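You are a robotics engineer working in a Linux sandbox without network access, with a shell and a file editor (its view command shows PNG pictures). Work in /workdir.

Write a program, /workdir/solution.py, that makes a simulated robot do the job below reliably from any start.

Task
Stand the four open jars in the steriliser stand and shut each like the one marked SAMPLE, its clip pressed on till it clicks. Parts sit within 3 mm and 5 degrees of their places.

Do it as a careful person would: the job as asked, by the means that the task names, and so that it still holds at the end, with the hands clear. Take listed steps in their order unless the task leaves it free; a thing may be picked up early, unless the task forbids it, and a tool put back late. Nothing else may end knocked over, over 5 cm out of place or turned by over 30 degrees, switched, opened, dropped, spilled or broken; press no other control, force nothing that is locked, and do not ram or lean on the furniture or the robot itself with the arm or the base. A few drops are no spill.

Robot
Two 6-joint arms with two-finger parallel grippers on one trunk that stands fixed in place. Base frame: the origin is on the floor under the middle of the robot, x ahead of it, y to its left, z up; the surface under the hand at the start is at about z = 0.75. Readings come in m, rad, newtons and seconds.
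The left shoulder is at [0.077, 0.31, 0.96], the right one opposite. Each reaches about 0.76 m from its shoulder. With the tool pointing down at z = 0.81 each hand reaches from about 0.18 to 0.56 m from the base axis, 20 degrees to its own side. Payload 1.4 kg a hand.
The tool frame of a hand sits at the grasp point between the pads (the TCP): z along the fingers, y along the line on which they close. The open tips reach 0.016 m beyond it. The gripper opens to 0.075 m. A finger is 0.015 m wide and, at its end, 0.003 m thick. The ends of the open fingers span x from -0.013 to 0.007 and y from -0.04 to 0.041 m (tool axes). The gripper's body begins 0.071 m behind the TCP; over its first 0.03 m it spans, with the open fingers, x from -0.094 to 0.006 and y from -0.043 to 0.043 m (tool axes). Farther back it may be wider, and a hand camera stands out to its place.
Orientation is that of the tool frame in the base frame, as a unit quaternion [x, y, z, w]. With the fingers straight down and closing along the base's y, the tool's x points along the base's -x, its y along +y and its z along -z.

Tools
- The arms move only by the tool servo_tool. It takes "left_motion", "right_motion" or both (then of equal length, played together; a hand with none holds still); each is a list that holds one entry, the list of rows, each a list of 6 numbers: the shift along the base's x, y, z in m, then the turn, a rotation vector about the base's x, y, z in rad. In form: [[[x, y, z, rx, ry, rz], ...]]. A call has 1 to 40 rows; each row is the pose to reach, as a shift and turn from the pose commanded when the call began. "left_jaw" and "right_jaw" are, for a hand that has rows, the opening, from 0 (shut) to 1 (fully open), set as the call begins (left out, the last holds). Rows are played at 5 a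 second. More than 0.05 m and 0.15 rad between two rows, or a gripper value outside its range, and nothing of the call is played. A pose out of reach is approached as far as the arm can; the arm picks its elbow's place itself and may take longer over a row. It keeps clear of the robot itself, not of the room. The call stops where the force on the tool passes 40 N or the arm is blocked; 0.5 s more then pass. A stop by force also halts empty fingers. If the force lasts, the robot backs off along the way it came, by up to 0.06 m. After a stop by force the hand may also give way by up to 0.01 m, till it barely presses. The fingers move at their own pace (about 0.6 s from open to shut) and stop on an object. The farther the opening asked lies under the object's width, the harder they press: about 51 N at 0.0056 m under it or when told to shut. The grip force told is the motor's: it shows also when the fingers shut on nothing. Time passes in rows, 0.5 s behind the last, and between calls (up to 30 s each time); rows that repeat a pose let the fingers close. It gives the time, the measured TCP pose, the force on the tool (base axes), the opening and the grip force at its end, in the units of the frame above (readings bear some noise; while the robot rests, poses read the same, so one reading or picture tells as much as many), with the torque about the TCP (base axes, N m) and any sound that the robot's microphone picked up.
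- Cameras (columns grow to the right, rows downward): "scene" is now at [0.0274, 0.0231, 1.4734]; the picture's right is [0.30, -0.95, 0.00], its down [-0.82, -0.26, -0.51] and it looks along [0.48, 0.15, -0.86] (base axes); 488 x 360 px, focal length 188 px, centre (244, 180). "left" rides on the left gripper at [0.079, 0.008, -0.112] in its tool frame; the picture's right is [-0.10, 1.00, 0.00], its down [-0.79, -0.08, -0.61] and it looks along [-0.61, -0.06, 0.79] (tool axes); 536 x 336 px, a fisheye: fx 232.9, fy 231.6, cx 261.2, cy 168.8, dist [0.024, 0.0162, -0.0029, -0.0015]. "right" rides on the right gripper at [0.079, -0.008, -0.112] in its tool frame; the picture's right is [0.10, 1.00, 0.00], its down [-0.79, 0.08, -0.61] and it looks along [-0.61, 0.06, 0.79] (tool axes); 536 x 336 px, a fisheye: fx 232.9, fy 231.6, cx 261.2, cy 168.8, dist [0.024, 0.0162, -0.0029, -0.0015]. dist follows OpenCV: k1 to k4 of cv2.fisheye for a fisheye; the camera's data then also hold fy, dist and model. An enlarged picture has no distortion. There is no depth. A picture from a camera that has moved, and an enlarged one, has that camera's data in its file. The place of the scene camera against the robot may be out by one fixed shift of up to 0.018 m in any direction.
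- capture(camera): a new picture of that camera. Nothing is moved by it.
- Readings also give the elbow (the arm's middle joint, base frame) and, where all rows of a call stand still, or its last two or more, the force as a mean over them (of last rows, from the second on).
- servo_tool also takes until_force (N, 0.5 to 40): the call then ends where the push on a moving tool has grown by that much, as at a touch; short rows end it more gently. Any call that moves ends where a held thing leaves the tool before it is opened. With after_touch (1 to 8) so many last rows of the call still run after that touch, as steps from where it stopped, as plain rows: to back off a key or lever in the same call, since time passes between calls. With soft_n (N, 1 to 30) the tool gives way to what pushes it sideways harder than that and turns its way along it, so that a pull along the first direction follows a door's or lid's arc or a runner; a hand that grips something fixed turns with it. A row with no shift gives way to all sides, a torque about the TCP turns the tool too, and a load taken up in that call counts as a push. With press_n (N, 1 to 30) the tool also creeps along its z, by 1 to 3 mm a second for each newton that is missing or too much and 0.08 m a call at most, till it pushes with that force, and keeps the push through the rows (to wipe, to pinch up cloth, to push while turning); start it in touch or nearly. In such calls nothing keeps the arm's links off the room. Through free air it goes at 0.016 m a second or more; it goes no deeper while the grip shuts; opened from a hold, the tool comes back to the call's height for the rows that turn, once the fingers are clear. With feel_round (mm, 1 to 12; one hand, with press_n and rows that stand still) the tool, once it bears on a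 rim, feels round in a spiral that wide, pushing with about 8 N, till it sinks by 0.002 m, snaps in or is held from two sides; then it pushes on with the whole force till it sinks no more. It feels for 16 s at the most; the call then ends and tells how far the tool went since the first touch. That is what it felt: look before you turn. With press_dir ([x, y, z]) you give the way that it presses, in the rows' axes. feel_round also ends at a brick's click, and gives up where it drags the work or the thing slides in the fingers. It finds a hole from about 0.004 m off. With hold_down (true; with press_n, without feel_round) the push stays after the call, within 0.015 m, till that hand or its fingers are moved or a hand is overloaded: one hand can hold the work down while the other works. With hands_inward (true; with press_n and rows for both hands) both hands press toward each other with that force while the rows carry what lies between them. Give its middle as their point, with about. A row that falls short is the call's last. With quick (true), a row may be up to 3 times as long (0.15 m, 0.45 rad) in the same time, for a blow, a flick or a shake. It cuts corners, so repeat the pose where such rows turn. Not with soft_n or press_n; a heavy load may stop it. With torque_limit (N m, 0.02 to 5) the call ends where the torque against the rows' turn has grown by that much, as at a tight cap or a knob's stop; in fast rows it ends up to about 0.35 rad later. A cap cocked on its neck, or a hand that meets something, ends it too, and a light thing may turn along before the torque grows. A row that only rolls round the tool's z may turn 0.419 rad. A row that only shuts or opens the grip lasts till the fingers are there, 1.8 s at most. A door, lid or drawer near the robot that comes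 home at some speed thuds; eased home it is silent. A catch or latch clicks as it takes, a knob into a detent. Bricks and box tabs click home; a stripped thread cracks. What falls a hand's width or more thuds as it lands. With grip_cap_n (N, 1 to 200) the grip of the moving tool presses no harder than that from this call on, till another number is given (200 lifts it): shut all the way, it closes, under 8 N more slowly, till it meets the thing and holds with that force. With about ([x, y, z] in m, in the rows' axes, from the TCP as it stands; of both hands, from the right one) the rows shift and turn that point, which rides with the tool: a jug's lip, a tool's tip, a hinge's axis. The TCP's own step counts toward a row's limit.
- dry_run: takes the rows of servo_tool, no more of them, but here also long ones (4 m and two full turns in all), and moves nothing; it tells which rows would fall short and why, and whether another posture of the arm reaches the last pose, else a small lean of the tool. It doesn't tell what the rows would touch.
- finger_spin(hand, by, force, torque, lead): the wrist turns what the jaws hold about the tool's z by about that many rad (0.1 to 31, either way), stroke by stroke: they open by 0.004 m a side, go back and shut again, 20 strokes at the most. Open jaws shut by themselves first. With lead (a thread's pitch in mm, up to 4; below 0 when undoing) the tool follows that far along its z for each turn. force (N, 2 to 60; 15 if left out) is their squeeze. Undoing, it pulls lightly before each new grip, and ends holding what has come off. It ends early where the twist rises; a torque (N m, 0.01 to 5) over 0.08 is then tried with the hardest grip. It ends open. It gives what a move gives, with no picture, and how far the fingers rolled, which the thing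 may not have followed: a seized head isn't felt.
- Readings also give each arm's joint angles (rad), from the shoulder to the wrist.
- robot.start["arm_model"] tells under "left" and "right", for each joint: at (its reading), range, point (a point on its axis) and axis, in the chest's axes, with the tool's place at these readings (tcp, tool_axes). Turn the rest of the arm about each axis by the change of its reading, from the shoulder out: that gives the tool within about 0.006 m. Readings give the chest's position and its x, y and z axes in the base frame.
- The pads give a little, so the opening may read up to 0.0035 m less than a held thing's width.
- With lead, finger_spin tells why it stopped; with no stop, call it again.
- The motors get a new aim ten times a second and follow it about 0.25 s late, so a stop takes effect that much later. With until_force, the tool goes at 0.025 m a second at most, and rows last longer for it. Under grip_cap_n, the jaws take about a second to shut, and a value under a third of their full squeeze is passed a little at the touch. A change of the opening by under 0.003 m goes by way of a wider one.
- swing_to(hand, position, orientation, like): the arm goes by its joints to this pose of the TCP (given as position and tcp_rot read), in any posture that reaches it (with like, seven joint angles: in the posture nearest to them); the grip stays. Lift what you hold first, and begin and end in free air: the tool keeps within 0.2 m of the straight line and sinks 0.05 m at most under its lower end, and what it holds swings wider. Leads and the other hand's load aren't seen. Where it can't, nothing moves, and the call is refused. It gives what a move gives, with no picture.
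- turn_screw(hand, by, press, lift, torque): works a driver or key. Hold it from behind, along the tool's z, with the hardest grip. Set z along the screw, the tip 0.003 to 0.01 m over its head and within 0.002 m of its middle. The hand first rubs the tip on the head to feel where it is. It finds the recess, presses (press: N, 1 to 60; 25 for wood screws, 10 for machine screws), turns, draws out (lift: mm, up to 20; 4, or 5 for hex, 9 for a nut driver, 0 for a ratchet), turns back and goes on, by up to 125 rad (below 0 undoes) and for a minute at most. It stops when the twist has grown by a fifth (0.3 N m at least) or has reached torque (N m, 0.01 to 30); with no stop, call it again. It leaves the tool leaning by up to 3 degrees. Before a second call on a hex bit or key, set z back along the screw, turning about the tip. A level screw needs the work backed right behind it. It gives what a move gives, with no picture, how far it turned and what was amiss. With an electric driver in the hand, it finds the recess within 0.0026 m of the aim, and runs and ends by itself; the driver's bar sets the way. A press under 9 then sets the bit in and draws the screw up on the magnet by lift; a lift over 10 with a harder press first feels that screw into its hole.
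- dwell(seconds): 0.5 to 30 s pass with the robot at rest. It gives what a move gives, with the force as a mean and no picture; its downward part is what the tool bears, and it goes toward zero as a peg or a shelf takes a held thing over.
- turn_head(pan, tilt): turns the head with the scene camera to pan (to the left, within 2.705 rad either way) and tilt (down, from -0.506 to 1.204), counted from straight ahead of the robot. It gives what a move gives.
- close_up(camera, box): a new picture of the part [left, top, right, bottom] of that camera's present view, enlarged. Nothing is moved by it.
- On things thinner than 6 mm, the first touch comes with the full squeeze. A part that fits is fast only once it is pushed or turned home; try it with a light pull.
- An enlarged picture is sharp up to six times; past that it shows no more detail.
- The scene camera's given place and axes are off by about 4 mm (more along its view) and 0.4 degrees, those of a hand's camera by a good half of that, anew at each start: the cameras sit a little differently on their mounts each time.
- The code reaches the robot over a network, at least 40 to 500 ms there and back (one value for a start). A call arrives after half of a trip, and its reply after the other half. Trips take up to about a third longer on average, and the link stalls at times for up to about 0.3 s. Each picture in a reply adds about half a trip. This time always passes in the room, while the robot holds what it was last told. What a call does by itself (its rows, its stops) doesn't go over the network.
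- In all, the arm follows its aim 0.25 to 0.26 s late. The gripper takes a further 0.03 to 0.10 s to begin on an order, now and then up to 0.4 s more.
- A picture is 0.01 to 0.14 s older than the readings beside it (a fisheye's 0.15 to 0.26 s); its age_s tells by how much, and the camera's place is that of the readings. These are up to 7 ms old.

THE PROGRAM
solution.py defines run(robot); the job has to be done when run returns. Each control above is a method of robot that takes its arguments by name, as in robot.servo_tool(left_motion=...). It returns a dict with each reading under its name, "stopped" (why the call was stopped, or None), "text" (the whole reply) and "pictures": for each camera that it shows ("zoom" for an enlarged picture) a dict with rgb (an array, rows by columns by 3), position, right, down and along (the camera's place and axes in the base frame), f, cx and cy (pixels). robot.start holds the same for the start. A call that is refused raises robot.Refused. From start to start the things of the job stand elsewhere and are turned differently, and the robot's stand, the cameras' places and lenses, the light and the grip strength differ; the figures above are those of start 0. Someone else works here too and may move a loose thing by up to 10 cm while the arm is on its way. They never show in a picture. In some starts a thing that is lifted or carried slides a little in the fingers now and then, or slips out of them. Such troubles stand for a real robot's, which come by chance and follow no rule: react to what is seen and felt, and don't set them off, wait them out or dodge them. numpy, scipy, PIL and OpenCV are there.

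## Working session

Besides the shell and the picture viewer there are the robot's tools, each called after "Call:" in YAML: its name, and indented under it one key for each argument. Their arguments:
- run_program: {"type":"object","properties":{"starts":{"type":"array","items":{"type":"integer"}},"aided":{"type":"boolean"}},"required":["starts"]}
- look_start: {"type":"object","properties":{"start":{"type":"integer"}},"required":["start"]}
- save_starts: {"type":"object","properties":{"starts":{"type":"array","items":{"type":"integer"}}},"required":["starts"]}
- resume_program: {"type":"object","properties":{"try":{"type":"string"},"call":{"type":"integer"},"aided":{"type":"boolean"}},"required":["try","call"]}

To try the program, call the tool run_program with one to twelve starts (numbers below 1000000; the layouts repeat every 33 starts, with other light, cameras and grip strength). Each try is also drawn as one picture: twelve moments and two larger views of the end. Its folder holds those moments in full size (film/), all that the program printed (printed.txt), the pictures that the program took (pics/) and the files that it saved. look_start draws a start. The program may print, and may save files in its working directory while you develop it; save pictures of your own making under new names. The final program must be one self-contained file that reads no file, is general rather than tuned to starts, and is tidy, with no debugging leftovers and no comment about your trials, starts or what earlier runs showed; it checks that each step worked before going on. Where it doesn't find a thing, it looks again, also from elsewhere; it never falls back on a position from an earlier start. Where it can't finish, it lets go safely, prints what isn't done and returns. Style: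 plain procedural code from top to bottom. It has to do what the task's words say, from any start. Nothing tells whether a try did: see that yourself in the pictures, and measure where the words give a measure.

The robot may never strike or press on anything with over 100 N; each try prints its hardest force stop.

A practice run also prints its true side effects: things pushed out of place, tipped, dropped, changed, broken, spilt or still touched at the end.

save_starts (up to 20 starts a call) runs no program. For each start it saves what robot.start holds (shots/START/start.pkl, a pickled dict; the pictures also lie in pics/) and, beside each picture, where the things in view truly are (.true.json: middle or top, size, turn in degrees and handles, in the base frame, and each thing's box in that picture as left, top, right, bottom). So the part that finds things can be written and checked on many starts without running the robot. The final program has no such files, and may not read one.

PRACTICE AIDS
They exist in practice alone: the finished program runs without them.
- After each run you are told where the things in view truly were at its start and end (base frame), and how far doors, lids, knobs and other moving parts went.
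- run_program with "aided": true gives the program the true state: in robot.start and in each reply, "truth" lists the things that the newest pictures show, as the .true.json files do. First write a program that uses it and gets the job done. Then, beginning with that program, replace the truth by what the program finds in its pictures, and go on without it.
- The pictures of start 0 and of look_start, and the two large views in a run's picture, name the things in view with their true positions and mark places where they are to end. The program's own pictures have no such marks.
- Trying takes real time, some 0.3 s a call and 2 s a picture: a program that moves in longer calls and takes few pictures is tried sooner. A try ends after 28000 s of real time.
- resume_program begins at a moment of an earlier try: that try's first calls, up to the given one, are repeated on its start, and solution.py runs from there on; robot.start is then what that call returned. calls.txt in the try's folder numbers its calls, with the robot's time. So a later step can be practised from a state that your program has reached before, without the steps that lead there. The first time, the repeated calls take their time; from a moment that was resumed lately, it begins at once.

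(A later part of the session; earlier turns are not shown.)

```bash
cd /workdir; cat src/65_survey.py src/70_plan.py
```

```text
# ---------------------------------------------------------------- finding things

SURVEY_FOCAL = 800
WORK_MIDDLE = np.array([0.43, 0.1, BOARD])
BOARD_HALF = (0.165, 0.43)
# The ways a thing can rest: its turn from upright, the height of its landmark, and the yaws that differ.
EVERY_YAW = np.radians(np.arange(0, 360, 15))
RESTS = {
    "sample": [(0, 0.113, EVERY_YAW[:12])],
    "clip": [(0, 0.036, EVERY_YAW[:12]), (np.pi / 2, 0.008, EVERY_YAW), (np.pi, 0.006, EVERY_YAW[:12])],
    "ring": [(0, 0.0015, EVERY_YAW), (0, 0.0155, EVERY_YAW)],
    "lid": [(0, 0.008, [0])],
    "jar": [(0, 0.036, [0]), (np.radians(88), 0.028, EVERY_YAW)],
}
# The landmark is the middle of a thing's coloured patch: its height in the thing, and the patch's radii.
LANDMARKS = {"sample": (0.0897, 0, 0.008), "clip": (0.036, 0, 0.008), "ring": (0.0015, 0.022, 0.029),
             "lid": (0.008, 0, 0.024), "jar": (0.036, 0, 0.028)}
LEAST_SUPPORT = {"sample": 0.38, "clip": 0.5, "ring": 0.62, "lid": 0.35, "jar": 0.5}


def overview(robot, scene):
    """One sharp picture of the whole work area, put together from six enlarged ones."""
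    size = np.array(scene["rgb"].shape[1::-1])
    half = size / 2 * scene["f"] / SURVEY_FOCAL
    middle = project(scene, WORK_MIDDLE)
    tiles = [close_up(robot, "scene", scene, scene["pose"], middle + half * [i, j] * 0.98, half)
             for i in (-2, 0, 2) for j in (-1, 1)]
    return stitched(tiles)


def stitched(tiles):
    """One camera from enlarged pictures that share a pose and a focal length."""
    size = np.array(tiles[0]["rgb"].shape[1::-1])
    centres = np.array([tile["centre"] / tile["f"] * SURVEY_FOCAL for tile in tiles])
    centre = centres.max(axis=0)
    width, height = np.ceil(centre - centres.min(axis=0) + size).astype(int)
    pixels = np.dstack(np.meshgrid(np.arange(width), np.arange(height))) + 0.5
    total, weights = np.zeros((height, width, 3)), np.zeros((height, width, 1))
    for tile in tiles:
        inside = (pixels - centre) / SURVEY_FOCAL * tile["f"] + tile["centre"]
        weight = np.maximum(np.minimum(inside, size - inside).min(axis=2, keepdims=True), 1e-3)
        total += sample(tile["rgb"], inside) * weight
        weights += weight
    return {"pose": tiles[0]["pose"], "f": SURVEY_FOCAL, "centre": centre, "rgb": (total / weights).astype(np.float32)}


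def from_above(camera, image, height):
    """An image of the camera, laid out like the height map on the level at this height."""
    return sample(image.astype(np.float32), project(camera, level_grid(MAP_X, MAP_Y, height)))


def colour_masks(camera, cast):
    red, yellow = np.moveaxis(tints(camera) - cast, 2, 0)
    grey = np.log(cv2.GaussianBlur(camera["rgb"].astype(np.float32).mean(axis=2), (0, 0), 1) + 25)
    mottled = (np.hypot(*np.gradient(grey)) > 0.04) & (red > 0.1)
    knob = (red < -0.15) & (yellow < -0.17)
    return {"sample": knob, "clip": knob, "ring": (red > 0.5) & (yellow > 0.3),
            "lid": (red < -0.04) & (np.abs(yellow - 0.09) < 0.13), "jar": (red > 0.4) | mottled}


def box_corners(half_x, half_y, low, high):
    return np.array([(x, y, z) for x in (-half_x, half_x) for y in (-half_y, half_y) for z in (low, high)])


def find_board(camera, stand):
    """The pose of the board's top: the rectangle that is least yellow against the table round it."""
    yellow, best = from_above(camera, tints(camera)[..., 1], BOARD), (-np.inf, None)
    offsets = level_grid(np.arange(-100, 101) * CELL, np.arange(-230, 231) * CELL, 0.0)
    for yaw in np.radians(np.arange(-4, 4.1, 0.5)):
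        outside = (np.abs(moved(turn("z", -yaw), offsets)[..., :2]) - BOARD_HALF).max(axis=-1)
        scores = cv2.filter2D(yellow, -1, np.clip(outside / CELL, -1, 1) * (np.abs(outside) < 0.012))
        scores[np.abs(MAP_X - stand[0, 3]) > 0.17] = -np.inf
        i, j = np.unravel_index(np.argmax(scores), scores.shape)
        best = max(best, (scores[i, j], shift(MAP_X[i], MAP_Y[j], BOARD) @ turn("z", yaw)), key=lambda pair: pair[0])
    return best[1]


def silhouettes(camera, clouds):
    """The pixels that the hulls of these clouds of points hide."""
    cover = np.zeros(camera["rgb"].shape[:2], np.uint8)
    for points in clouds:
        cv2.fillConvexPoly(cover, cv2.convexHull(np.clip(project(camera, points), -9e3, 9e3).astype(np.int32)), 1)
    return cv2.dilate(cover, np.ones((5, 5))) > 0


def points_of(thing):
    return moved(thing["pose"], SHAPES[thing["kind"]][:, :3])


def landmark(thing):
    return moved(thing["pose"], [[0, 0, LANDMARKS[thing["kind"]][0]]])[0]


def patches(camera, mask, kind):
    """The pixels at which a mask looks most like the coloured patch of this kind, best first."""
    _, inner, outer = LANDMARKS[kind]
    level = BOARD + RESTS[kind][-1][1]
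    away = np.hypot(*np.mgrid[-15:16, -15:16]) * CELL
    kernel = ((away >= inner) & (away <= outer)).astype(np.float32)
    scores = cv2.filter2D(from_above(camera, np.pad(mask[1:-1, 1:-1], 1), level), -1, kernel / kernel.sum())
    scores = cv2.GaussianBlur(scores, (0, 0), 0.6 * (outer - inner) / CELL / 2)
    scores[(MAP_X < 0.17) | (MAP_X > 0.765)] = scores[:, np.abs(MAP_Y - WORK_MIDDLE[1]) > 0.6] = 0
    cells = np.argwhere((scores == widened(scores, 0.024)) & (scores > 0.12))
    cells = cells[np.argsort(-scores[tuple(cells.T)])][:9]
    return project(camera, np.c_[MAP_X[cells[:, 0]], MAP_Y[cells[:, 1]], np.full(len(cells), level)])


def refit(camera, thing, reach, cover, tilt=0.1):
    """The thing as the picture shows it, looked for within about this reach of where it is thought to be."""
    pose, support = fit_shape(camera, SHAPES[thing["kind"]], thing["pose"], shift(*landmark(thing)),
                              [reach, reach, reach * 0.7, tilt, tilt, 0.1], cover)
    return dict(thing, pose=pose, support=support)


def recognise(camera, kind, pixel, ground, cover):
    """The thing of this kind that best explains the picture round a coloured patch."""
    fits = []
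    for tilt, height, yaws in RESTS[kind]:
        place = on_level(camera, pixel[None], BOARD + height)
        place = on_level(camera, pixel[None], height_at(ground, place)[0] + height)[0]
        steps = np.linspace(-0.012, 0.012, 5 if len(yaws) == 1 else 3) if kind == "jar" else [0]
        poses = [shift(*place + [x, y, 0]) @ turn("z", yaw) @ turn("y", tilt) @ shift(z=-LANDMARKS[kind][0])
                 for yaw in yaws for x in steps for y in steps]
        poses.sort(key=lambda pose: -edge_support(camera, SHAPES[kind], pose, cover, slack=2.5))
        fits += [refit(camera, {"kind": kind, "pose": pose}, 0.004, cover) for pose in poses[:2]]
    thing = max(fits, key=lambda thing: thing["support"])
    ray = camera["pose"][:3, 3] - landmark(thing)
    return dict(thing, pose=shift(*ray / ray[2] * max(sunk_by(thing, ground, 0.03), 0)) @ thing["pose"])


def rough_stand(camera):
    """A first guess at the stand's pose, from where the picture shows a regular grid of holes."""
    spots = find_holes(camera, shift(*WORK_MIDDLE[:2], PLATE), 0.33)
    if len(spots) < 30:
        return None
    distances, neighbours = cKDTree(spots).query(spots, 3)
    regular = (np.abs(distances[:, 1:] / HOLE_PITCH - 1) < 0.15).all(axis=1)
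    if regular.sum() < 15:
        return None
    links = (spots[neighbours[regular, 1]] - spots[regular]) @ [1, 1j]
    return shift(*WORK_MIDDLE[:2] + np.median(spots[regular], axis=0), PLATE) @ turn("z", np.angle((links**4).sum()) / 4)


def level(pose, height):
    """The pose set upright at this height."""
    return shift(*pose[:2, 3], height) @ turn("z", np.arctan2(pose[1, 0], pose[0, 0]))


def first_look(robot):
    """The scene camera, the stand and the board, placed so that they agree; None if the stand doesn't show."""
    for pan in (0.0, 0.3, -0.3):
        robot.turn_head(pan=pan, tilt=1.03)
        scene = camera_of(robot.capture(camera="scene")["pictures"]["scene"])
        view = overview(robot, scene)
        stand = rough_stand(view)
        seen = None if stand is None else sight_stand(scene_view(robot, scene, stand[:3, 3], 1100), stand)
        if seen is not None:
            stand = level(scene["pose"] @ np.linalg.inv(seen), PLATE)
            scene["pose"] = view["pose"] = stand @ seen
            return {"scene": scene, "cast": colour_cast(view, stand), "stand": stand, "board": find_board(view, stand),
                    "fixtures": [], "things": [], "stacks": [[] for _ in CUP_PLACES], "disproved": [], "lost": WORK_MIDDLE}
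    return None


def ground_of(world, blocks=()):
    """The height map of the table, the board and the stand's plate, with these blocks on them."""
    heights = np.full((len(MAP_X), len(MAP_Y)), TABLE, np.float32)
    for block in (moved(world["board"], box_corners(*BOARD_HALF, 0, 0)), moved(world["stand"], PLATE_SHAPE[:, :3]), *blocks):
        add_block(heights, block)
    return heights


def sunk_by(thing, ground, limit):
    """How far a thing would have to rise to rest on the ground; 0 if that is beyond the limit either way."""
    points = points_of(thing)
    depth = (-height_at(widened(-ground, 0.004), points) - points[:, 2]).max()
    return depth if abs(depth) < limit else 0.0


def heights_of(world, without=()):
    """The height map of everything that is known, but for these things."""
    blocks = [box_corners(0.16, 0.4, 0, 0.92), *world["fixtures"]]
    for quarter in range(4):
        corner = world["stand"] @ turn("z", quarter * np.pi / 2)
        blocks += [moved(corner @ shift(*CUP_PLACES[0]), SHAPES["cup"][:, :3]),
                   moved(corner @ shift(x=0.103), box_corners(0.003, 0.023, 0, 0.04))]
    blocks += [points_of(thing) for thing in sum(world["stacks"], world["things"])
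               if not any(thing is other for other in without)]
    return ground_of(world, blocks)


def wanted(world, kind):
    """How many things of this kind are still to be found."""
    known = sum(thing["kind"] == kind for thing in sum(world["stacks"], world["things"]))
    return (1 if kind == "sample" else len(CUP_PLACES)) - known


def note_fixtures(world):
    """Take the block under the sample and the rack under a row of rings into the height map."""
    for thing in world["things"]:
        if thing["kind"] == "sample" and "noted" not in thing:
            thing["noted"] = True
            world["fixtures"].append(moved(shift(*thing["pose"][:2, 3]), box_corners(0.042, 0.042, BOARD, 0.786)))
    racked = [thing["pose"][:3, 3] for thing in world["things"] if thing["kind"] == "ring" and "noted" not in thing
              and thing["pose"][2, 3] > BOARD + 0.007]
    if len(racked) > 2 and "rack" not in world:
        world["rack"] = shift(*np.median(racked, axis=0) - world["board"][:3, 3]) @ world["board"]
        world["rack"][2, 3] = BOARD
        world["fixtures"].append(moved(world["rack"], box_corners(0.15, 0.018, 0, 0.014)))


def find_things(world, camera, cast, hidden=(), disproved=()):
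    """Add to the world the things that it lacks and the picture shows, but for what has been disproved."""
    masks, ground = colour_masks(camera, cast), ground_of(world)
    for kind in RESTS:
        if wanted(world, kind) > 0:
            known = sum(world["stacks"], world["things"])
            cover = silhouettes(camera, [*hidden, *map(points_of, known)])
            mask = masks[kind] & ~cover & ~silhouettes(camera, world["fixtures"] if kind == "jar" else [])
            found = [recognise(camera, kind, pixel, ground, cover) for pixel in patches(camera, mask, kind)]
            for thing in sorted(found, key=lambda thing: -thing["support"]):
                apart = all(np.linalg.norm(landmark(thing) - landmark(other)) > 0.025
                            for other in [*world["things"], *disproved] if other["kind"] == kind)
                if wanted(world, kind) > 0 and thing["support"] > LEAST_SUPPORT[kind] and apart:
                    world["things"].append(thing)
        note_fixtures(world)


# ---------------------------------------------------------------- choosing holds

HOVER = 0.04
EXTRA_MOVE = 4.0


def holds(place, pinch, width, leans, spins=EVERY_YAW, slews=(0,), cost=0.0, room=0.02, seats=True):
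    """Ways to hold a part: the point of the tool that pinch gives for each lean comes to this place in the part.
    Each has the tool's pose in the part's frame for all the spins that come to the same.
    A light part may be taken askew by one of the slews; the fingers turn it square as they shut.
    A hold in which the camera can't measure the part well serves to fetch it, but not to seat it."""
    return [{"pinch": shift(*pinch(lean)), "width": width, "cost": cost, "opening": min(width + room, FULL_OPENING),
             "spins": spins, "slews": np.radians(slews), "seats": seats,
             "tools": np.array([turn("z", spin) @ shift(*place) @ turn("y", -lean) @ DOWN
                                @ np.linalg.inv(shift(*pinch(lean))) for spin in spins])}
            for lean in np.radians(leans)]


def pad(depth):
    return lambda lean: (0, 0, depth)


def lowest_corner(lean):
    return 0.005 * np.tanh(4 * lean), 0, 0.015


LEANS = [*range(-30, 40, 5), *range(40, 66, 2)]
SLEWS = (0, -15, 15, -30, 30)
HOLDS = {
    "jar": (holds((0, 0, 0.0605), pad(0.007), 0.058, LEANS)
            + holds((0, 0, 0.036), pad(0.004), 0.054, range(-140, 141, 10), cost=1)),
    "ring": sum((holds((0, wall, 0), lowest_corner, 0.0065, LEANS, room=0.012) for wall in (0.0257, -0.0257)), []),
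    "lid": holds((0, 0, 0.0095), pad(0.01), 0.058, LEANS),
    "clip": (holds((0, 0, 0.0385), pad(0.01), 0.018, LEANS, (0, np.pi), SLEWS)
             + holds((0, 0, 0.037), pad(0.01), 0.016, LEANS, (np.pi / 2, -np.pi / 2), SLEWS, 0.5, seats=False)
             + holds((0, 0, 0.018), pad(0.008), 0.0634, range(-180, 180, 10), (0, np.pi), SLEWS[:3], 2, seats=False)),
}


def margins_of(heights):
    """The height map widened by the room that a hand must have, and by the room that it should have."""
    return widened(heights, 0.004), widened(heights, 0.012)


def tool_costs(arm, tools, opening, margins):
    """How awkward each pose of the tool is; infinite where it is out of reach or the hand would hit something."""
    costs = np.full(len(tools), np.inf)
    near = np.linalg.norm(tools[:, :2, 3] - arm["base"][:2], axis=1) < 0.75
    chosen = np.flatnonzero(near & (tools[:, 2, 2] < -0.4))
    if len(chosen) == 0:
        return costs
    joints = joints_for(arm, tools[chosen])
    room = np.minimum(room_in_joints(joints), room_in_joints(joints_for(arm, shift(z=HOVER) @ tools[chosen])))
    chosen, joints, room = chosen[room > 0.06], joints[room > 0.06], room[room > 0.06]
    line_of_sight = np.outer([0.3, 0.5, 0.7], arm["mount"][:3, 3])
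    hand = np.r_[hand_points(opening), line_of_sight]
    points = moved(tools[chosen], hand)
    tight, loose = (points[..., 2] - height_at(heights, points) for heights in margins)
    cramped = (loose < np.clip(-hand[:, 2] * 0.2, -0.002, 0.012)).any(axis=1)
    lean = np.arccos(np.clip(-tools[chosen, 2, 2], -1, 1))
    awkward = (lean / 0.6)**2 + (joints[:, 4] / 0.7)**2 + (joints[:, 5] / 1.3)**2 + np.maximum(0.25 - room, 0) * 10
    for miss in arm["misses"]:
        awkward += 2 * np.exp(-((joints - miss)**2).sum(axis=1) / 0.1)
    costs[chosen] = np.where(tight[:, :-len(line_of_sight)].min(axis=1) > -0.002, awkward + 2 * cramped, np.inf)
    return costs


def cost_table(arms, kind, poses, margins):
    """The least cost for each of these poses of a part (rows) with each arm and hold (columns)."""
    return np.array([tool_costs(arm, (poses[:, None] @ hold["tools"]).reshape(-1, 4, 4), hold["opening"], margins)
                     .reshape(len(poses), len(hold["tools"])).min(axis=1) + hold["cost"] / 2
                     for arm in arms for hold in HOLDS[kind]]).T


def best_grip(arm, hold, pose, margins):
    """The cost of taking a part with this hold, the tool's pose for it, and the part's pose in the fingers."""
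    slewed = np.array([pose @ turn("z", slew) for slew in hold["slews"]])
    tools = slewed[:, None] @ hold["tools"]
    costs = tool_costs(arm, tools.reshape(-1, 4, 4), hold["opening"], margins).reshape(len(slewed), -1)
    costs += hold["cost"] / 2 + (hold["slews"][:, None] / 0.3)**2
    slew, spin = np.unravel_index(np.argmin(costs), costs.shape)
    return costs[slew, spin], tools[slew, spin], np.linalg.inv(hold["tools"][spin])


def taking_costs(arms, thing, margins):
    return np.array([best_grip(arm, hold, thing["pose"], margins)[0] for arm in arms for hold in HOLDS[thing["kind"]]])


def resting_poses(world, thing, heights):
    """Poses on free spots of the board in which a part can wait for another hold or the other hand."""
    kind = thing["kind"]
    spots = moved(world["board"], level_grid(np.arange(-0.12, 0.13, 0.03), np.arange(-0.36, 0.37, 0.03), 0.0))
    spots = spots[height_at(widened(heights, 0.05), spots) < BOARD + 0.001]
    rests = RESTS[kind][:2 if thing["pose"][2, 2] < 0.7 and kind in ("jar", "clip") else 1]
    return np.array([shift(*spot) @ shift(z=height) @ turn("z", yaw) @ turn("y", tilt) @ shift(z=-LANDMARKS[kind][0])
                     for tilt, height, yaws in rests for yaw in (yaws[:1] if kind == "ring" else yaws)
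                     for spot in spots]).reshape(-1, 4, 4)


def first_move(arms, thing, taking, poses, table, onward, detours):
    """The first move on a thing's cheapest way. The table tells the costs of holding it at each pose,
    and onward what it costs to leave it there; so many times it may be put down on the way."""
    final = np.isfinite(onward)
    for _ in range(detours):
        onward = np.minimum(onward, (table + (table + onward[:, None]).min(axis=0)).min(axis=1) + EXTRA_MOVE)
    totals = taking + table + onward[:, None]
    row, column = np.unravel_index(np.argmin(totals), totals.shape)
    arm, hold = divmod(column, len(HOLDS[thing["kind"]]))
    return {"cost": totals[row, column], "least": taking.min(), "thing": thing, "arm": arms[arm],
            "hold": HOLDS[thing["kind"]][hold], "goal": poses[row], "final": final[row]}


def seat_poses(world, cup, kind):
    """The poses in which the next part may sit on a stack; a clip keeps clear of the ring's tab."""
    stack = world["stacks"][cup]
    seat = shift(*(stack[0]["pose"] if stack else world["stand"] @ shift(*CUP_PLACES[cup]))[:2, 3], PLATE + SEATS[kind])
    poses = np.array([seat @ turn("z", yaw) for yaw in (EVERY_YAW[:12] if kind == "clip" else [0])])
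    return poses[np.abs(poses[:, :3, 1] @ stack[1]["pose"][:3, 0]) < 0.8] if kind == "clip" else poses


def strays_at(world, cup):
    """The loose things that lie on a cup or its stack, the topmost first."""
    centre = (world["stand"] @ shift(*CUP_PLACES[cup]))[:2, 3]
    strays = [thing for thing in world["things"] if np.linalg.norm(points_of(thing)[:, :2] - centre, axis=1).min() < 0.03]
    return sorted(strays, key=lambda thing: -landmark(thing)[2])


def plan_seating(arms, world, cup, kind):
    """The next move that brings a part of this kind to this cup; None if there is no way."""
    seats, strays = seat_poses(world, cup, kind), strays_at(world, cup)
    if len(strays) > 1 or strays and strays[0]["kind"] != kind:
        return plan_fetching(arms, world, strays[0])
    seating = 1.5 * cost_table(arms, kind, seats, margins_of(heights_of(world, world["stacks"][cup] + strays)))
    seating[:, [not hold["seats"] for _ in arms for hold in HOLDS[kind]]] = np.inf
    for detours in (0, 3):
        moves = []
        for thing in strays or [thing for thing in world["things"] if thing["kind"] == kind]:
            heights = heights_of(world, [thing])
            margins = margins_of(heights)
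            rests = resting_poses(world, thing, heights) if detours else seats[:0]
            table = np.r_[seating, cost_table(arms, kind, rests, margins)]
            onward = np.r_[np.zeros(len(seats)), np.full(len(rests), np.inf)]
            taking = taking_costs(arms, thing, margins)
            moves.append(first_move(arms, thing, taking, np.r_[seats, rests], table, onward, detours))
        moves = [move for move in moves if np.isfinite(move["cost"])]
        move = min(moves, key=lambda move: move["cost"] - move["least"], default=None)
        if move and move["cost"] - move["least"] < seating.min() + EXTRA_MOVE:
            break
    return move


def with_full_stacks(world, heights):
    heights = heights.copy()
    for place in CUP_PLACES:
        add_block(heights, moved(world["stand"] @ shift(*place), SHAPES["sample"][:, :3]))
    return heights


def plan_fetching(arms, world, thing):
    """The next move that brings a thing to a free spot where the hands get at it well; None if there is none."""
    heights = heights_of(world, [thing])
    margins, rests = margins_of(with_full_stacks(world, heights)), resting_poses(world, thing, heights)
    rests = rests[np.linalg.norm(rests[:, :2, 3] - thing["pose"][:2, 3], axis=1) > 0.07]
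    if len(rests) == 0:
        return None
    table = cost_table(arms, thing["kind"], rests, margins)
    onward = np.minimum(table.reshape(len(rests), len(arms), -1).min(axis=2), EXTRA_MOVE).sum(axis=1)
    onward[rests[:, 2, 2] < 0.7] = np.inf
    move = first_move(arms, thing, taking_costs(arms, thing, margins_of(heights)), rests, table, onward, 3)
    return dict(move, final=False) if np.isfinite(move["cost"]) else None


def will_be_shut_in(arms, world, thing):
    """Whether the jars in the stand will make it much harder to get at a thing than it is before."""
    heights = heights_of(world, world["things"])
    now, later = (taking_costs(arms, thing, margins_of(map_)).min() for map_ in (heights, with_full_stacks(world, heights)))
    return later > now + 2.5
```

```bash
cd /workdir; cat src/80_handle.py src/90_job.py; cat exp/dbg.py
```

```text
# ---------------------------------------------------------------- taking and putting down

WEIGHTS = {"jar": 1.5, "ring": 0.0, "lid": 0.3, "clip": 0.1}
# How far over its seat each part begins to slip over or into what is below it, and how far aside it may be there.
ENTRIES = {"jar": 0.022, "ring": 0.0095, "lid": 0.0065, "clip": 0.029}
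LEEWAYS = {"jar": 0.0025, "ring": 0.0012, "lid": 0.0018, "clip": 0.0018}
LEAST_CLOSE_SUPPORT = {"jar": 0.36, "ring": 0.5, "lid": 0.36, "clip": 0.38}
OFF_CENTRE = 0.0017


def finger_clouds(arm):
    return [moved(tool_pose(arm), finger_points(arm["opening"], side)) for side in (1, -1)]


def spot(camera, arm, thing, reach):
    """Note the thing's pose as this hand picture shows it; False if it isn't within a few times this reach."""
    cover = silhouettes(camera, finger_clouds(arm))
    near, far = (refit(camera, thing, reach * factor, cover, 0.1 * factor) for factor in (1, 2))
    seen = far if far["support"] > near["support"] + 0.04 else near
    if seen["support"] > LEAST_CLOSE_SUPPORT[thing["kind"]]:
        thing["pose"], thing["support"] = seen["pose"], 0.0
    return seen["support"] > LEAST_CLOSE_SUPPORT[thing["kind"]]


def is_near(pose, other, distance, angle):
    step = step_between(pose, other)
    return np.linalg.norm(step[:3]) < distance and np.linalg.norm(step[3:]) < angle


def is_within(miss, aside, height):
    return np.linalg.norm(miss[:2]) < aside and abs(miss[2]) < height


def holding(arm, hold):
    return hold["width"] - 0.004 < arm["opening"] < hold["width"] + 0.005


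def forget(world, thing):
    world["things"] = [other for other in world["things"] if other is not thing]
    world["lost"] = landmark(thing)


def let_go(robot, arm, hold, height):
    set_jaws(robot, arm, hold["opening"])
    arm["tip"], arm["load"] = np.eye(4), 0.0
    rise(robot, arm, height)


def take(robot, world, arm, thing, hold):
    """Look at a thing from close by, grip it and lift it; False if it isn't in the fingers then."""
    margins, thin = margins_of(heights_of(world, [thing])), thing["kind"] == "ring"
    for attempt in range(5):
        cost, planned, in_hand = best_grip(arm, hold, thing["pose"], margins)
        hover = max(0.035, points_of(thing)[:, 2].max() - moved(planned, hand_points(0))[:, 2].min() + 0.018)
        if not (np.isfinite(cost)
                and travel(robot, arm, hover_joints(arm, planned, hover), heights_of(world), opening=hold["opening"])):
            return False
        grip = np.linalg.inv(thing["pose"]) @ planned
        if not spot(hand_view(robot, arm, landmark(thing), 0.06), arm, thing, 0.005):
            world["disproved"].append(thing)
            forget(world, thing)
            return False
        trim = shift(z=sunk_by(thing, ground_of(world, world["fixtures"]), 0.008))
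        thing["pose"], planned, arm["origin"] = trim @ thing["pose"], trim @ planned, arm["origin"] + trim[:3, 3]
        tool = thing["pose"] @ grip
        if is_near(planned, tool, 0.005, 0.07 + 0.03 * attempt):
            miss = creep(robot, arm, shift(z=0.004 * thin) @ tool, 0.0015, 0.002)
            if thin and is_within(miss, 0.003, 0.004):
                miss = creep(robot, arm, shift(z=-0.002) @ tool, 0.005, 0.0015, tries=2) + [0, 0, 0.002]
            if is_within(miss, 0.0035, 0.003 + 0.001 * attempt):
                break
            rise(robot, arm, hover)
    else:
        return False
    set_jaws(robot, arm, 0)
    if holding(arm, hold):
        arm["tip"], arm["load"] = shift(*miss @ planned[:3, :3] * [1, 0, 1]) @ in_hand, WEIGHTS[thing["kind"]]
        rise(robot, arm, 0.03)
    if not holding(arm, hold):
        let_go(robot, arm, hold, hover)
        return False
    return True


def held_part(camera, arm, kind, hold):
    """The pose of the part in the fingers, in the tool frame; None if the picture doesn't show it there."""
    tool, cover = tool_pose(arm), silhouettes(camera, finger_clouds(arm))
    slack, least = 0.1 if kind == "ring" else 0.03, LEAST_CLOSE_SUPPORT[kind]
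    pinch, best = tool @ hold["pinch"], None
    for factor, roll, pitch in ((1, 0, 0), (2.5, 0, 0), (1.5, 0.3, 0), (1.5, -0.3, 0), (2, 0, 0.4), (2, 0, -0.4)):
        if (roll or pitch) and least > LEAST_CLOSE_SUPPORT[kind] + 0.12:
            break
        guess = pinch @ turn("x", roll) @ turn("y", pitch) @ np.linalg.inv(pinch) @ tip_pose(arm)
        pose, support = fit_shape(camera, SHAPES[kind], guess, pinch,
                                  [0.003 * factor, 0.0006, 0.003 * factor, slack, 0.1 * factor, slack], cover)
        if support > least:
            best, least = np.linalg.inv(tool) @ pose, support + 0.04
    return best


def seat_view(robot, world, arm, point, seat):
    """A hand picture at the stand. Where it shows enough holes, they trim the arm's calibration for this seat."""
    camera = hand_view(robot, arm, point, 0.085)
    stand = stand_by_holes(camera, world["stand"])
    camera["trimmed"] = stand is not None
    if camera["trimmed"]:
        error = (stand @ np.linalg.inv(world["stand"]) @ seat - seat)[:3, 3]
        arm["origin"], camera["pose"] = arm["origin"] - error, shift(*-error) @ camera["pose"]
    return camera


def stack_foot(camera, stack, guess, clouds):
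    """Where the picture shows the foot of a stack's axis; the guess if it doesn't."""
    foot = shift(*guess[:2, 3], PLATE)
    shape = np.concatenate([raised(SHAPES[part["kind"]], SEATS[part["kind"]]) for part in stack if part["kind"] != "clip"])
    shape = shape[(shape[:, 2] > ENTRIES["jar"]) & (np.hypot(shape[:, 0], shape[:, 1]) < 0.0292)]
    spread = [0.0015, 0.0015, 0.0008] if camera["trimmed"] else [0.003, 0.003, 0.003]
    pose, support = fit_shape(camera, shape, foot, foot, [*spread, 0, 0, 0], silhouettes(camera, clouds))
    return (pose if support > 0.3 else foot)[:3, 3]


def press_home(robot, arm):
    """Press harder and harder till the clip clicks; whether it does."""
    for force in (4, 8, 12, 16):
        arm["load"] = -force
        if arm["clicked"] or not play(robot, arm, eased(arm, [arm["command"], command_for(arm, arm["joints"])], 4)):
            break
    relax(robot, arm)
    return arm["clicked"]


def lower(robot, arm, kind, goal, seating, lenience):
    """Ease the part onto its goal; False if it comes out too far aside or a clip doesn't click.
    A ring is left over the jar's neck, which is in the way of the inner finger."""
    if seating:
        fingertips = moved(np.linalg.inv(arm["tip"]), hand_points(arm["opening"]))[:, 2].min()
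        entry = shift(z=ENTRIES[kind] + 0.0025 - min(fingertips, 0)) @ goal
        if not is_within(creep(robot, arm, entry, 0.0008, 0.003), LEEWAYS[kind] * lenience, 0.006):
            return False
        if kind == "ring":
            return True
    if not is_within(creep(robot, arm, shift(z=0.003) @ goal, 0.001, 0.002, tries=4), 0.004, 0.008) and seating:
        return False
    miss = creep(robot, arm, shift(z=-0.001) @ goal, 0.005, 0.0012, tries=2)
    if seating and kind == "clip":
        return is_within(miss, 0.0018 * lenience, 0.008) and press_home(robot, arm)
    return not seating or is_within(miss, 0.0025 * lenience, 0.004)


def handiest(arm, hold, goals, margins):
    """The goal, in any spin that comes to the same, at which the part in the fingers is easiest to let go of.
    The first one has the advantage; None if none will do."""
    goals = (goals[:, None] @ [turn("z", spin - hold["spins"][0]) for spin in hold["spins"]]).reshape(-1, 4, 4)
    costs = tool_costs(arm, goals @ np.linalg.inv(arm["tip"]), hold["opening"], margins)
    costs[1:] += 0.3
    return goals[np.argmin(costs)] if np.isfinite(costs).any() else None


def bring(robot, world, arm, thing, hold, goals, stack):
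    """Carry the part to one of the goals, measure both there and ease it down; whether that worked."""
    kind, heights = thing["kind"], heights_of(world, [thing])
    margins = margins_of(heights_of(world, [thing, *(stack or [])]))
    hover = max(0.035, 0 if stack is None else ENTRIES[kind] + 0.02)
    for attempt in range(6):
        goal = handiest(arm, hold, goals, margins)
        if goal is None:
            return False
        planned, origin = goal @ np.linalg.inv(arm["tip"]), arm["origin"]
        there = travel(robot, arm, hover_joints(arm, goal, hover), heights, moved(arm["tip"], SHAPES[kind][::7, :3]))
        if not holding(arm, hold):
            return False
        middle = (landmark(dict(thing, pose=tip_pose(arm))) + goal[:3, 3]) / 2
        camera = hand_view(robot, arm, middle, 0.07) if stack is None else seat_view(robot, world, arm, middle, goal)
        in_hand = held_part(camera, arm, kind, hold)
        arm["tip"] = arm["tip"] if in_hand is None else in_hand
        if stack:
            foot = stack_foot(camera, stack, goal, [*finger_clouds(arm), points_of(dict(thing, pose=tip_pose(arm)))])
            goal = shift(*foot + [0, 0, SEATS[kind]] - goal[:3, 3]) @ goal
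        goals, planned = goal[None], shift(*arm["origin"] - origin) @ planned
        if there and is_near(planned, goal @ np.linalg.inv(arm["tip"]), 0.005, 0.06 + 0.01 * attempt):
            arm["clicked"] = False
            if lower(robot, arm, kind, goal, stack is not None, 1 + 0.15 * attempt) or arm["clicked"]:
                thing["pose"] = goal
                return True
            rise(robot, arm, hover)
    return False


def square_up(robot, world, arm, centre, way):
    """Shut the fingers round the flange of the jar in a cup, along this way if the arm can. That draws the jar
    to the cup's centre, and a ring that hangs on its neck with it."""
    tools = np.concatenate([centre @ hold["tools"] for hold in HOLDS["jar"] if hold["cost"] == 0])
    others = [part for part in sum(world["stacks"], world["things"]) if is_near(part["pose"], centre, 0.09, np.inf)]
    costs = tool_costs(arm, tools, FULL_OPENING, margins_of(heights_of(world, others)))
    tool = tools[np.argmin(costs - 10 * np.abs(tools[:, :2, 1] @ unit(way[:2])))]
    if np.isfinite(costs).any() and travel(robot, arm, hover_joints(arm, tool, 0.045), heights_of(world), opening=FULL_OPENING):
        origin = arm["origin"]
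        seat_view(robot, world, arm, centre[:3, 3] + [0, 0, 0.04], shift(z=SEATS["ring"]) @ centre)
        if np.linalg.norm(arm["origin"] - origin) > 0.002:
            arrive(robot, arm, hover_joints(arm, tool, 0.045))
        if is_within(creep(robot, arm, tool, 0.0008, 0.003), 0.002, 0.006):
            set_jaws(robot, arm, 0.056)
            set_jaws(robot, arm, FULL_OPENING)
        rise(robot, arm, 0.045)


def sits_well(robot, world, arm, thing, stack):
    """Look at a part that was left on a stack, set right what is askew; whether it sits as it should."""
    kind = thing["kind"]
    centre = min((world["stand"] @ shift(*place) for place in CUP_PLACES),
                 key=lambda centre: np.linalg.norm((centre - thing["pose"])[:2, 3]))
    for attempt in range(4):
        camera = seat_view(robot, world, arm, landmark(thing) - [0, 0, SEATS[kind] / 3], thing["pose"])
        foot = stack_foot(camera, [*stack, thing], thing["pose"], finger_clouds(arm))
        for part in stack:
            part["pose"] = shift(*(foot - part["pose"][:3, 3])[:2]) @ part["pose"]
        seat = foot + [0, 0, SEATS[kind]]
        thing["pose"] = shift(*seat - thing["pose"][:3, 3]) @ upright(thing["pose"])
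        if kind == "clip":
            return arm["clicked"]
        if not spot(camera, arm, thing, 0.003):
            forget(world, thing)
            return False
        askew, off_centre = thing["pose"][:3, 3] - seat, (foot - centre[:3, 3]) * camera["trimmed"]
        seated = np.linalg.norm(askew) < 0.0024 and thing["pose"][2, 2] > np.cos(0.06)
        hanging = kind == "ring" and not seated and np.linalg.norm(askew[:2]) < 0.008
        if attempt == 3 or not (hanging or seated and np.linalg.norm(off_centre[:2]) > OFF_CENTRE):
            break
        square_up(robot, world, arm, centre, askew + 0.01 * thing["pose"][:3, 2] if hanging else off_centre)
    return seated


def put(robot, world, arm, thing, hold, goal, stack):
    """Put the part down at its goal, which is a seat on a stack or else on the board; whether that worked.
    A part that can't be brought there is laid on a free spot or else put back."""
    brought = bring(robot, world, arm, thing, hold, goal[None], stack)
    if not brought and holding(arm, hold):
        arm["misses"].append(arm["joints"])
        rests = resting_poses(world, thing, heights_of(world, [thing]))
        bring(robot, world, arm, thing, hold, np.r_[rests, [thing["pose"]]], None)
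    lost = not holding(arm, hold)
    if lost:
        thing["pose"] = tip_pose(arm)
    elif thing["kind"] == "jar":
        relax(robot, arm)
        set_jaws(robot, arm, hold["width"] + 0.004)
    let_go(robot, arm, hold, 0.04)
    if brought and stack is not None:
        return sits_well(robot, world, arm, thing, stack)
    if lost or not spot(hand_view(robot, arm, landmark(thing), 0.06), arm, thing, 0.003):
        forget(world, thing)
        return False
    return brought


# ---------------------------------------------------------------- the job

# The heights to keep over while it isn't known where everything is.
UNKNOWN = np.full((len(MAP_X), len(MAP_Y)), 0.885, np.float32)
SEARCH_POINTS = level_grid(np.array([0.29, 0.46, 0.63]), np.arange(-0.4, 0.65, 0.17), BOARD).reshape(-1, 3)


def missing(world):
    return sum(wanted(world, kind) for kind in RESTS)


def survey(robot, world):
    """Drop the loose things that the scene camera no longer shows where they were, and look for what is missing."""
    view = overview(robot, world["scene"])
    for thing in [thing for thing in world["things"] if thing["kind"] != "sample"]:
        nearer = [points_of(other) for other in sum(world["stacks"], world["things"])
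                  if other["pose"][0, 3] < thing["pose"][0, 3]]
        support = refit(view, thing, 0.002, silhouettes(view, nearer), tilt=0.03)["support"]
        if support < 0.7 * thing["support"]:
            forget(world, thing)
        thing["support"] = support
    find_things(world, view, world["cast"], disproved=world["disproved"])


def search(robot, arms, world):
    """Look over the table with the hand cameras for what is missing, first where something was last lost."""
    for point in sorted([np.r_[world["lost"][:2], BOARD], *SEARCH_POINTS],
                        key=lambda point: np.linalg.norm(point[:2] - world["lost"][:2])):
        other, arm = sorted(arms, key=lambda arm: -np.linalg.norm(point - arm["base"]))
        for joints in viewpoints(arm, point)[:1] if missing(world) else []:
            park(robot, other, UNKNOWN)
            travel(robot, arm, joints, UNKNOWN, opening=FULL_OPENING)
            find_things(world, hand_view(robot, arm, point, 0.14), arm["cast"], finger_clouds(arm))
    for arm in arms:
        park(robot, arm, UNKNOWN)


def cups_in_order(arms, world):
    """The cups, the farthest first, so that no hand has to reach over a finished jar."""
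    places = moved(world["stand"], np.c_[CUP_PLACES, np.zeros(len(CUP_PLACES))])
    return np.argsort([-min(np.linalg.norm(place[:2] - arm["base"][:2]) for arm in arms) for place in places])


def next_move(arms, world):
    """The next move and the stack that it ends on, if it does; None if there is nothing that can be done."""
    if not any(world["stacks"]):
        moves = [plan_fetching(arms, world, thing) for thing in world["things"]
                 if thing["kind"] != "sample" and will_be_shut_in(arms, world, thing)]
        if any(moves):
            return dict(min(filter(None, moves), key=lambda move: move["cost"]), stack=None)
    for layer, kind in enumerate(SEATS):
        for cup in cups_in_order(arms, world):
            move = plan_seating(arms, world, cup, kind) if len(world["stacks"][cup]) == layer else None
            if move:
                return dict(move, stack=world["stacks"][cup] if move["final"] else None)
    return None


def carry_out(robot, world, move):
    """Take a thing and put it down; whether that worked."""
    arm, thing, stack, origin = move["arm"], move["thing"], move["stack"], move["arm"]["origin"]
    worked = (take(robot, world, arm, thing, move["hold"])
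              and put(robot, world, arm, thing, move["hold"], move["goal"], stack))
    if not worked:
        arm["misses"].append(arm["joints"])
    elif stack is not None:
        forget(world, thing)
        stack.append(thing)
    arm["origin"] = origin
    park(robot, arm, heights_of(world))
    return worked


def work(robot, arms, world):
    """Make one move after another, looking at the table before each, till there is none left."""
    given_up = 0
    for _ in range(45):
        survey(robot, world)
        if missing(world) > given_up:
            search(robot, arms, world)
        given_up = missing(world)
        move = next_move(arms, world)
        if move is None:
            break
        carry_out(robot, world, move)


def run(robot):
    arms = new_arms(robot.start)
    for arm in arms:
        park(robot, arm, UNKNOWN)
    world = first_look(robot)
    for arm in arms:
        calibrate(robot, arm, world["stand"], UNKNOWN)
        park(robot, arm, UNKNOWN)
    work(robot, arms, world)


# ======== development harness
import pickle,copy,traceback,time as _time,base64,zlib
LOG=[];_N=[0];_T=[0.0];LIMIT={'moves':30}
def _slim(x):
    if isinstance(x,dict):
        if 'rgb' in x: return {k:(np.zeros(v.shape[:2]+(0,),np.uint8) if k=='rgb' else _slim(v)) for k,v in x.items() if k!='log'}
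        return {k:_slim(v) for k,v in x.items() if k!='both'}
    if isinstance(x,list): return [_slim(v) for v in x]
    return copy.deepcopy(x)
def note(tag,**k): LOG.append(dict(k,tag=tag,n=_N[0],t=_T[0]))
def _flush(): pickle.dump(LOG,open('log.pkl','wb'))
class _Spy:
    def __init__(s,r): s.r=r;s.start=r.start;s.Refused=r.Refused
    def __getattr__(s,name):
        def f(**k):
            _N[0]+=1;rep=getattr(s.r,name)(**k)
            if 'time_s' in rep: _T[0]=rep['time_s']
            if name=='close_up' and rep.get('truth'): note('truth',truth=rep['truth'])
            if name not in('close_up','capture'):
                txt=rep['text'];snd=[l for l in txt.split('\n') if any(w in l.lower() for w in('sound','click','thud','heard','crack'))]
                note('call',name=name,stopped=rep['stopped'],snd=snd,text=txt if rep['stopped'] or snd else None,r={q:rep[q] for q in rep if 'force' in q or 'width' in q})
            return rep
        return f
_close_up=close_up
def close_up(*a):
    c=_close_up(*a);c['n']=_N[0];c['name']=a[1]
    if a[1]!='scene': note('pic',cam={k:v for k,v in c.items() if k!='rgb'},png=cv2.imencode('.jpg',c['rgb'][...,::-1],[cv2.IMWRITE_JPEG_QUALITY,98,cv2.IMWRITE_JPEG_SAMPLING_FACTOR,cv2.IMWRITE_JPEG_SAMPLING_FACTOR_444])[1])
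    return c
_overview=overview
def overview(*a):
    c=_overview(*a);note('view',cam={k:v for k,v in c.items() if k!='rgb'},png=cv2.imencode('.jpg',c['rgb'][...,::-1].astype(np.uint8),[cv2.IMWRITE_JPEG_QUALITY,97,cv2.IMWRITE_JPEG_SAMPLING_FACTOR,cv2.IMWRITE_JPEG_SAMPLING_FACTOR_444])[1]);return c
_fit_shape=fit_shape
def fit_shape(camera,shape,guess,frame,spread,cover=None):
    pose,s=_fit_shape(camera,shape,guess,frame,spread,cover)
    if camera.get('name','scene')!='scene':
        kind=[k for k in SHAPES if SHAPES[k] is shape]
        note('fit',pic=camera['n'],campose=camera['pose'],kind=kind[0] if kind else None,shape=None if kind else shape.astype(np.float32),guess=guess,frame=frame,spread=spread,pose=pose,support=s,by=traceback.extract_stack()[-2].name,cover=None if cover is None else zlib.compress(np.packbits(cover).tobytes()))
    return pose,s
_play=play
def play(robot,arm,rows,opening=None):
    r=_play(robot,arm,rows,opening)
    note('play',arm=arm['name'],by=traceback.extract_stack()[-2].name,rows=len(rows),tip=tip_pose(arm),joints=arm['joints'].copy(),lag=arm['command']-arm['joints'],opening=arm['opening'],load=arm['load']);return r
_creep=creep
def creep(robot,arm,target,*a,**k):
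    note('creep',target=target,tol=a,start=step_between(tip_pose(arm),target));m=_creep(robot,arm,target,*a,**k);note('crept',miss=step_between(tip_pose(arm),target));return m
_take=take
def take(*a):
    r=_take(*a);note('took',ok=r,opening=a[2]['opening']);return r
_put=put
def put(*a):
    r=_put(*a);note('put',ok=r,pose=a[3]['pose'],off=min([(np.linalg.inv(a[1]['stand'])@a[3]['pose'])[:3,3]-[*c,SEATS[a[3]['kind']]] for c in CUP_PLACES],key=np.linalg.norm));return r
def _tap(name):
    f=globals()[name]
    def g(*a,**k):
        note('in',f=name);r=f(*a,**k);note('out',f=name,r=r);return r
    globals()[name]=g
for _f in ('square_up','search','lower','anchor','calibrate'): _tap(_f)
_anchor=anchor
def anchor(robot,arm,reply):
    note('anchor',command=arm['command'].copy(),joints=arm['joints'].copy(),text=reply['text']);_anchor(robot,arm,reply)
_sbh=stand_by_holes
def stand_by_holes(c,st):
    r=_sbh(c,st);note('holes',pic=c['n'],step=None if r is None else step_between(st,r));return r
_next_move=next_move
def next_move(arms,world):
    note('state',state=pickle.dumps(_slim([arms,world])));_flush()
    if LIMIT['moves']<=0: return None
    LIMIT['moves']-=1
    t=_time.process_time();m=_next_move(arms,world)
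    if m: note('move',kind=m['thing']['kind'],arm=m['arm']['name'],pose=m['thing']['pose'].copy(),goal=m['goal'],final=m['stack'] is not None,cost=m['cost'],hold=m['hold']['tools'][0],cpu=_time.process_time()-t)
    return m
_run=run
def main(robot): _run(robot)
def run(robot):
    try: main(_Spy(robot))
    except Exception: print(traceback.format_exc()[-900:])
    finally: _flush()
```

Call:
resume_program:
  try: "021_start38"
  call: 231

```text
start 38: the program ran to its end; ended at 496 s after 16 calls; force stops 0; side effects: none; picture: runs/022_start38/film.png
truly, at the start (base frame, m): steriliser stand middle [0.51, 0.06, 0.783], turned -90.0 degrees; ratatouille jar middle [0.443, 0.266, 0.799], turned -95.0 degrees; orange rubber ring middle [0.379, 0.425, 0.777], turned 90.0 degrees; glass jar lid middle [0.355, -0.095, 0.769], turned -169.0 degrees; ratatouille jar middle [0.331, 0.165, 0.799], turned 71.0 degrees; orange rubber ring middle [0.453, 0.425, 0.777], turned 105.0 degrees; glass jar lid middle [0.328, -0.193, 0.769], turned 33.0 degrees; ratatouille jar middle [0.597, 0.244, 0.799], turned 132.0 degrees; orange rubber ring middle [0.527, 0.425, 0.777], turned 120.0 degrees; glass jar lid middle [0.363, -0.297, 0.769], turned 0.0 degrees; ratatouille jar middle [0.676, 0.131, 0.787], turned 43.0 degrees; orange rubber ring middle [0.601, 0.425, 0.777], turned 135.0 degrees; glass jar lid middle [0.455, -0.205, 0.769], turned -90.0 degrees; steel spring clip middle [0.642, -0.148, 0.777], turned 16.0 degrees; steel spring clip middle [0.693, -0.212, 0.771], turned 81.0 degrees; steel spring clip middle [0.469, -0.267, 0.783], turned 175.0 degrees
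truly, at the end (base frame, m): steriliser stand middle [0.51, 0.06, 0.783], turned -90.0 degrees; ratatouille jar middle [0.558, 0.109, 0.803], turned -94.0 degrees; orange rubber ring middle [0.379, 0.425, 0.777], turned 90.0 degrees; glass jar lid middle [0.355, -0.095, 0.769], turned -169.0 degrees; ratatouille jar middle [0.463, 0.012, 0.803], turned 71.0 degrees; orange rubber ring middle [0.453, 0.425, 0.777], turned 105.0 degrees; glass jar lid middle [0.328, -0.193, 0.769], turned 33.0 degrees; ratatouille jar middle [0.558, 0.012, 0.803], turned 104.0 degrees; orange rubber ring middle [0.527, 0.425, 0.777], turned 120.0 degrees; glass jar lid middle [0.363, -0.297, 0.769], turned 0.0 degrees; ratatouille jar middle [0.464, 0.108, 0.803], turned 45.0 degrees; orange rubber ring middle [0.601, 0.425, 0.777], turned 135.0 degrees; glass jar lid middle [0.455, -0.205, 0.769], turned -90.0 degrees; steel spring clip middle [0.642, -0.148, 0.777], turned 16.0 degrees; steel spring clip middle [0.693, -0.212, 0.771], turned 81.0 degrees; steel spring clip middle [0.469, -0.267, 0.783], turned 175.0 degrees
```

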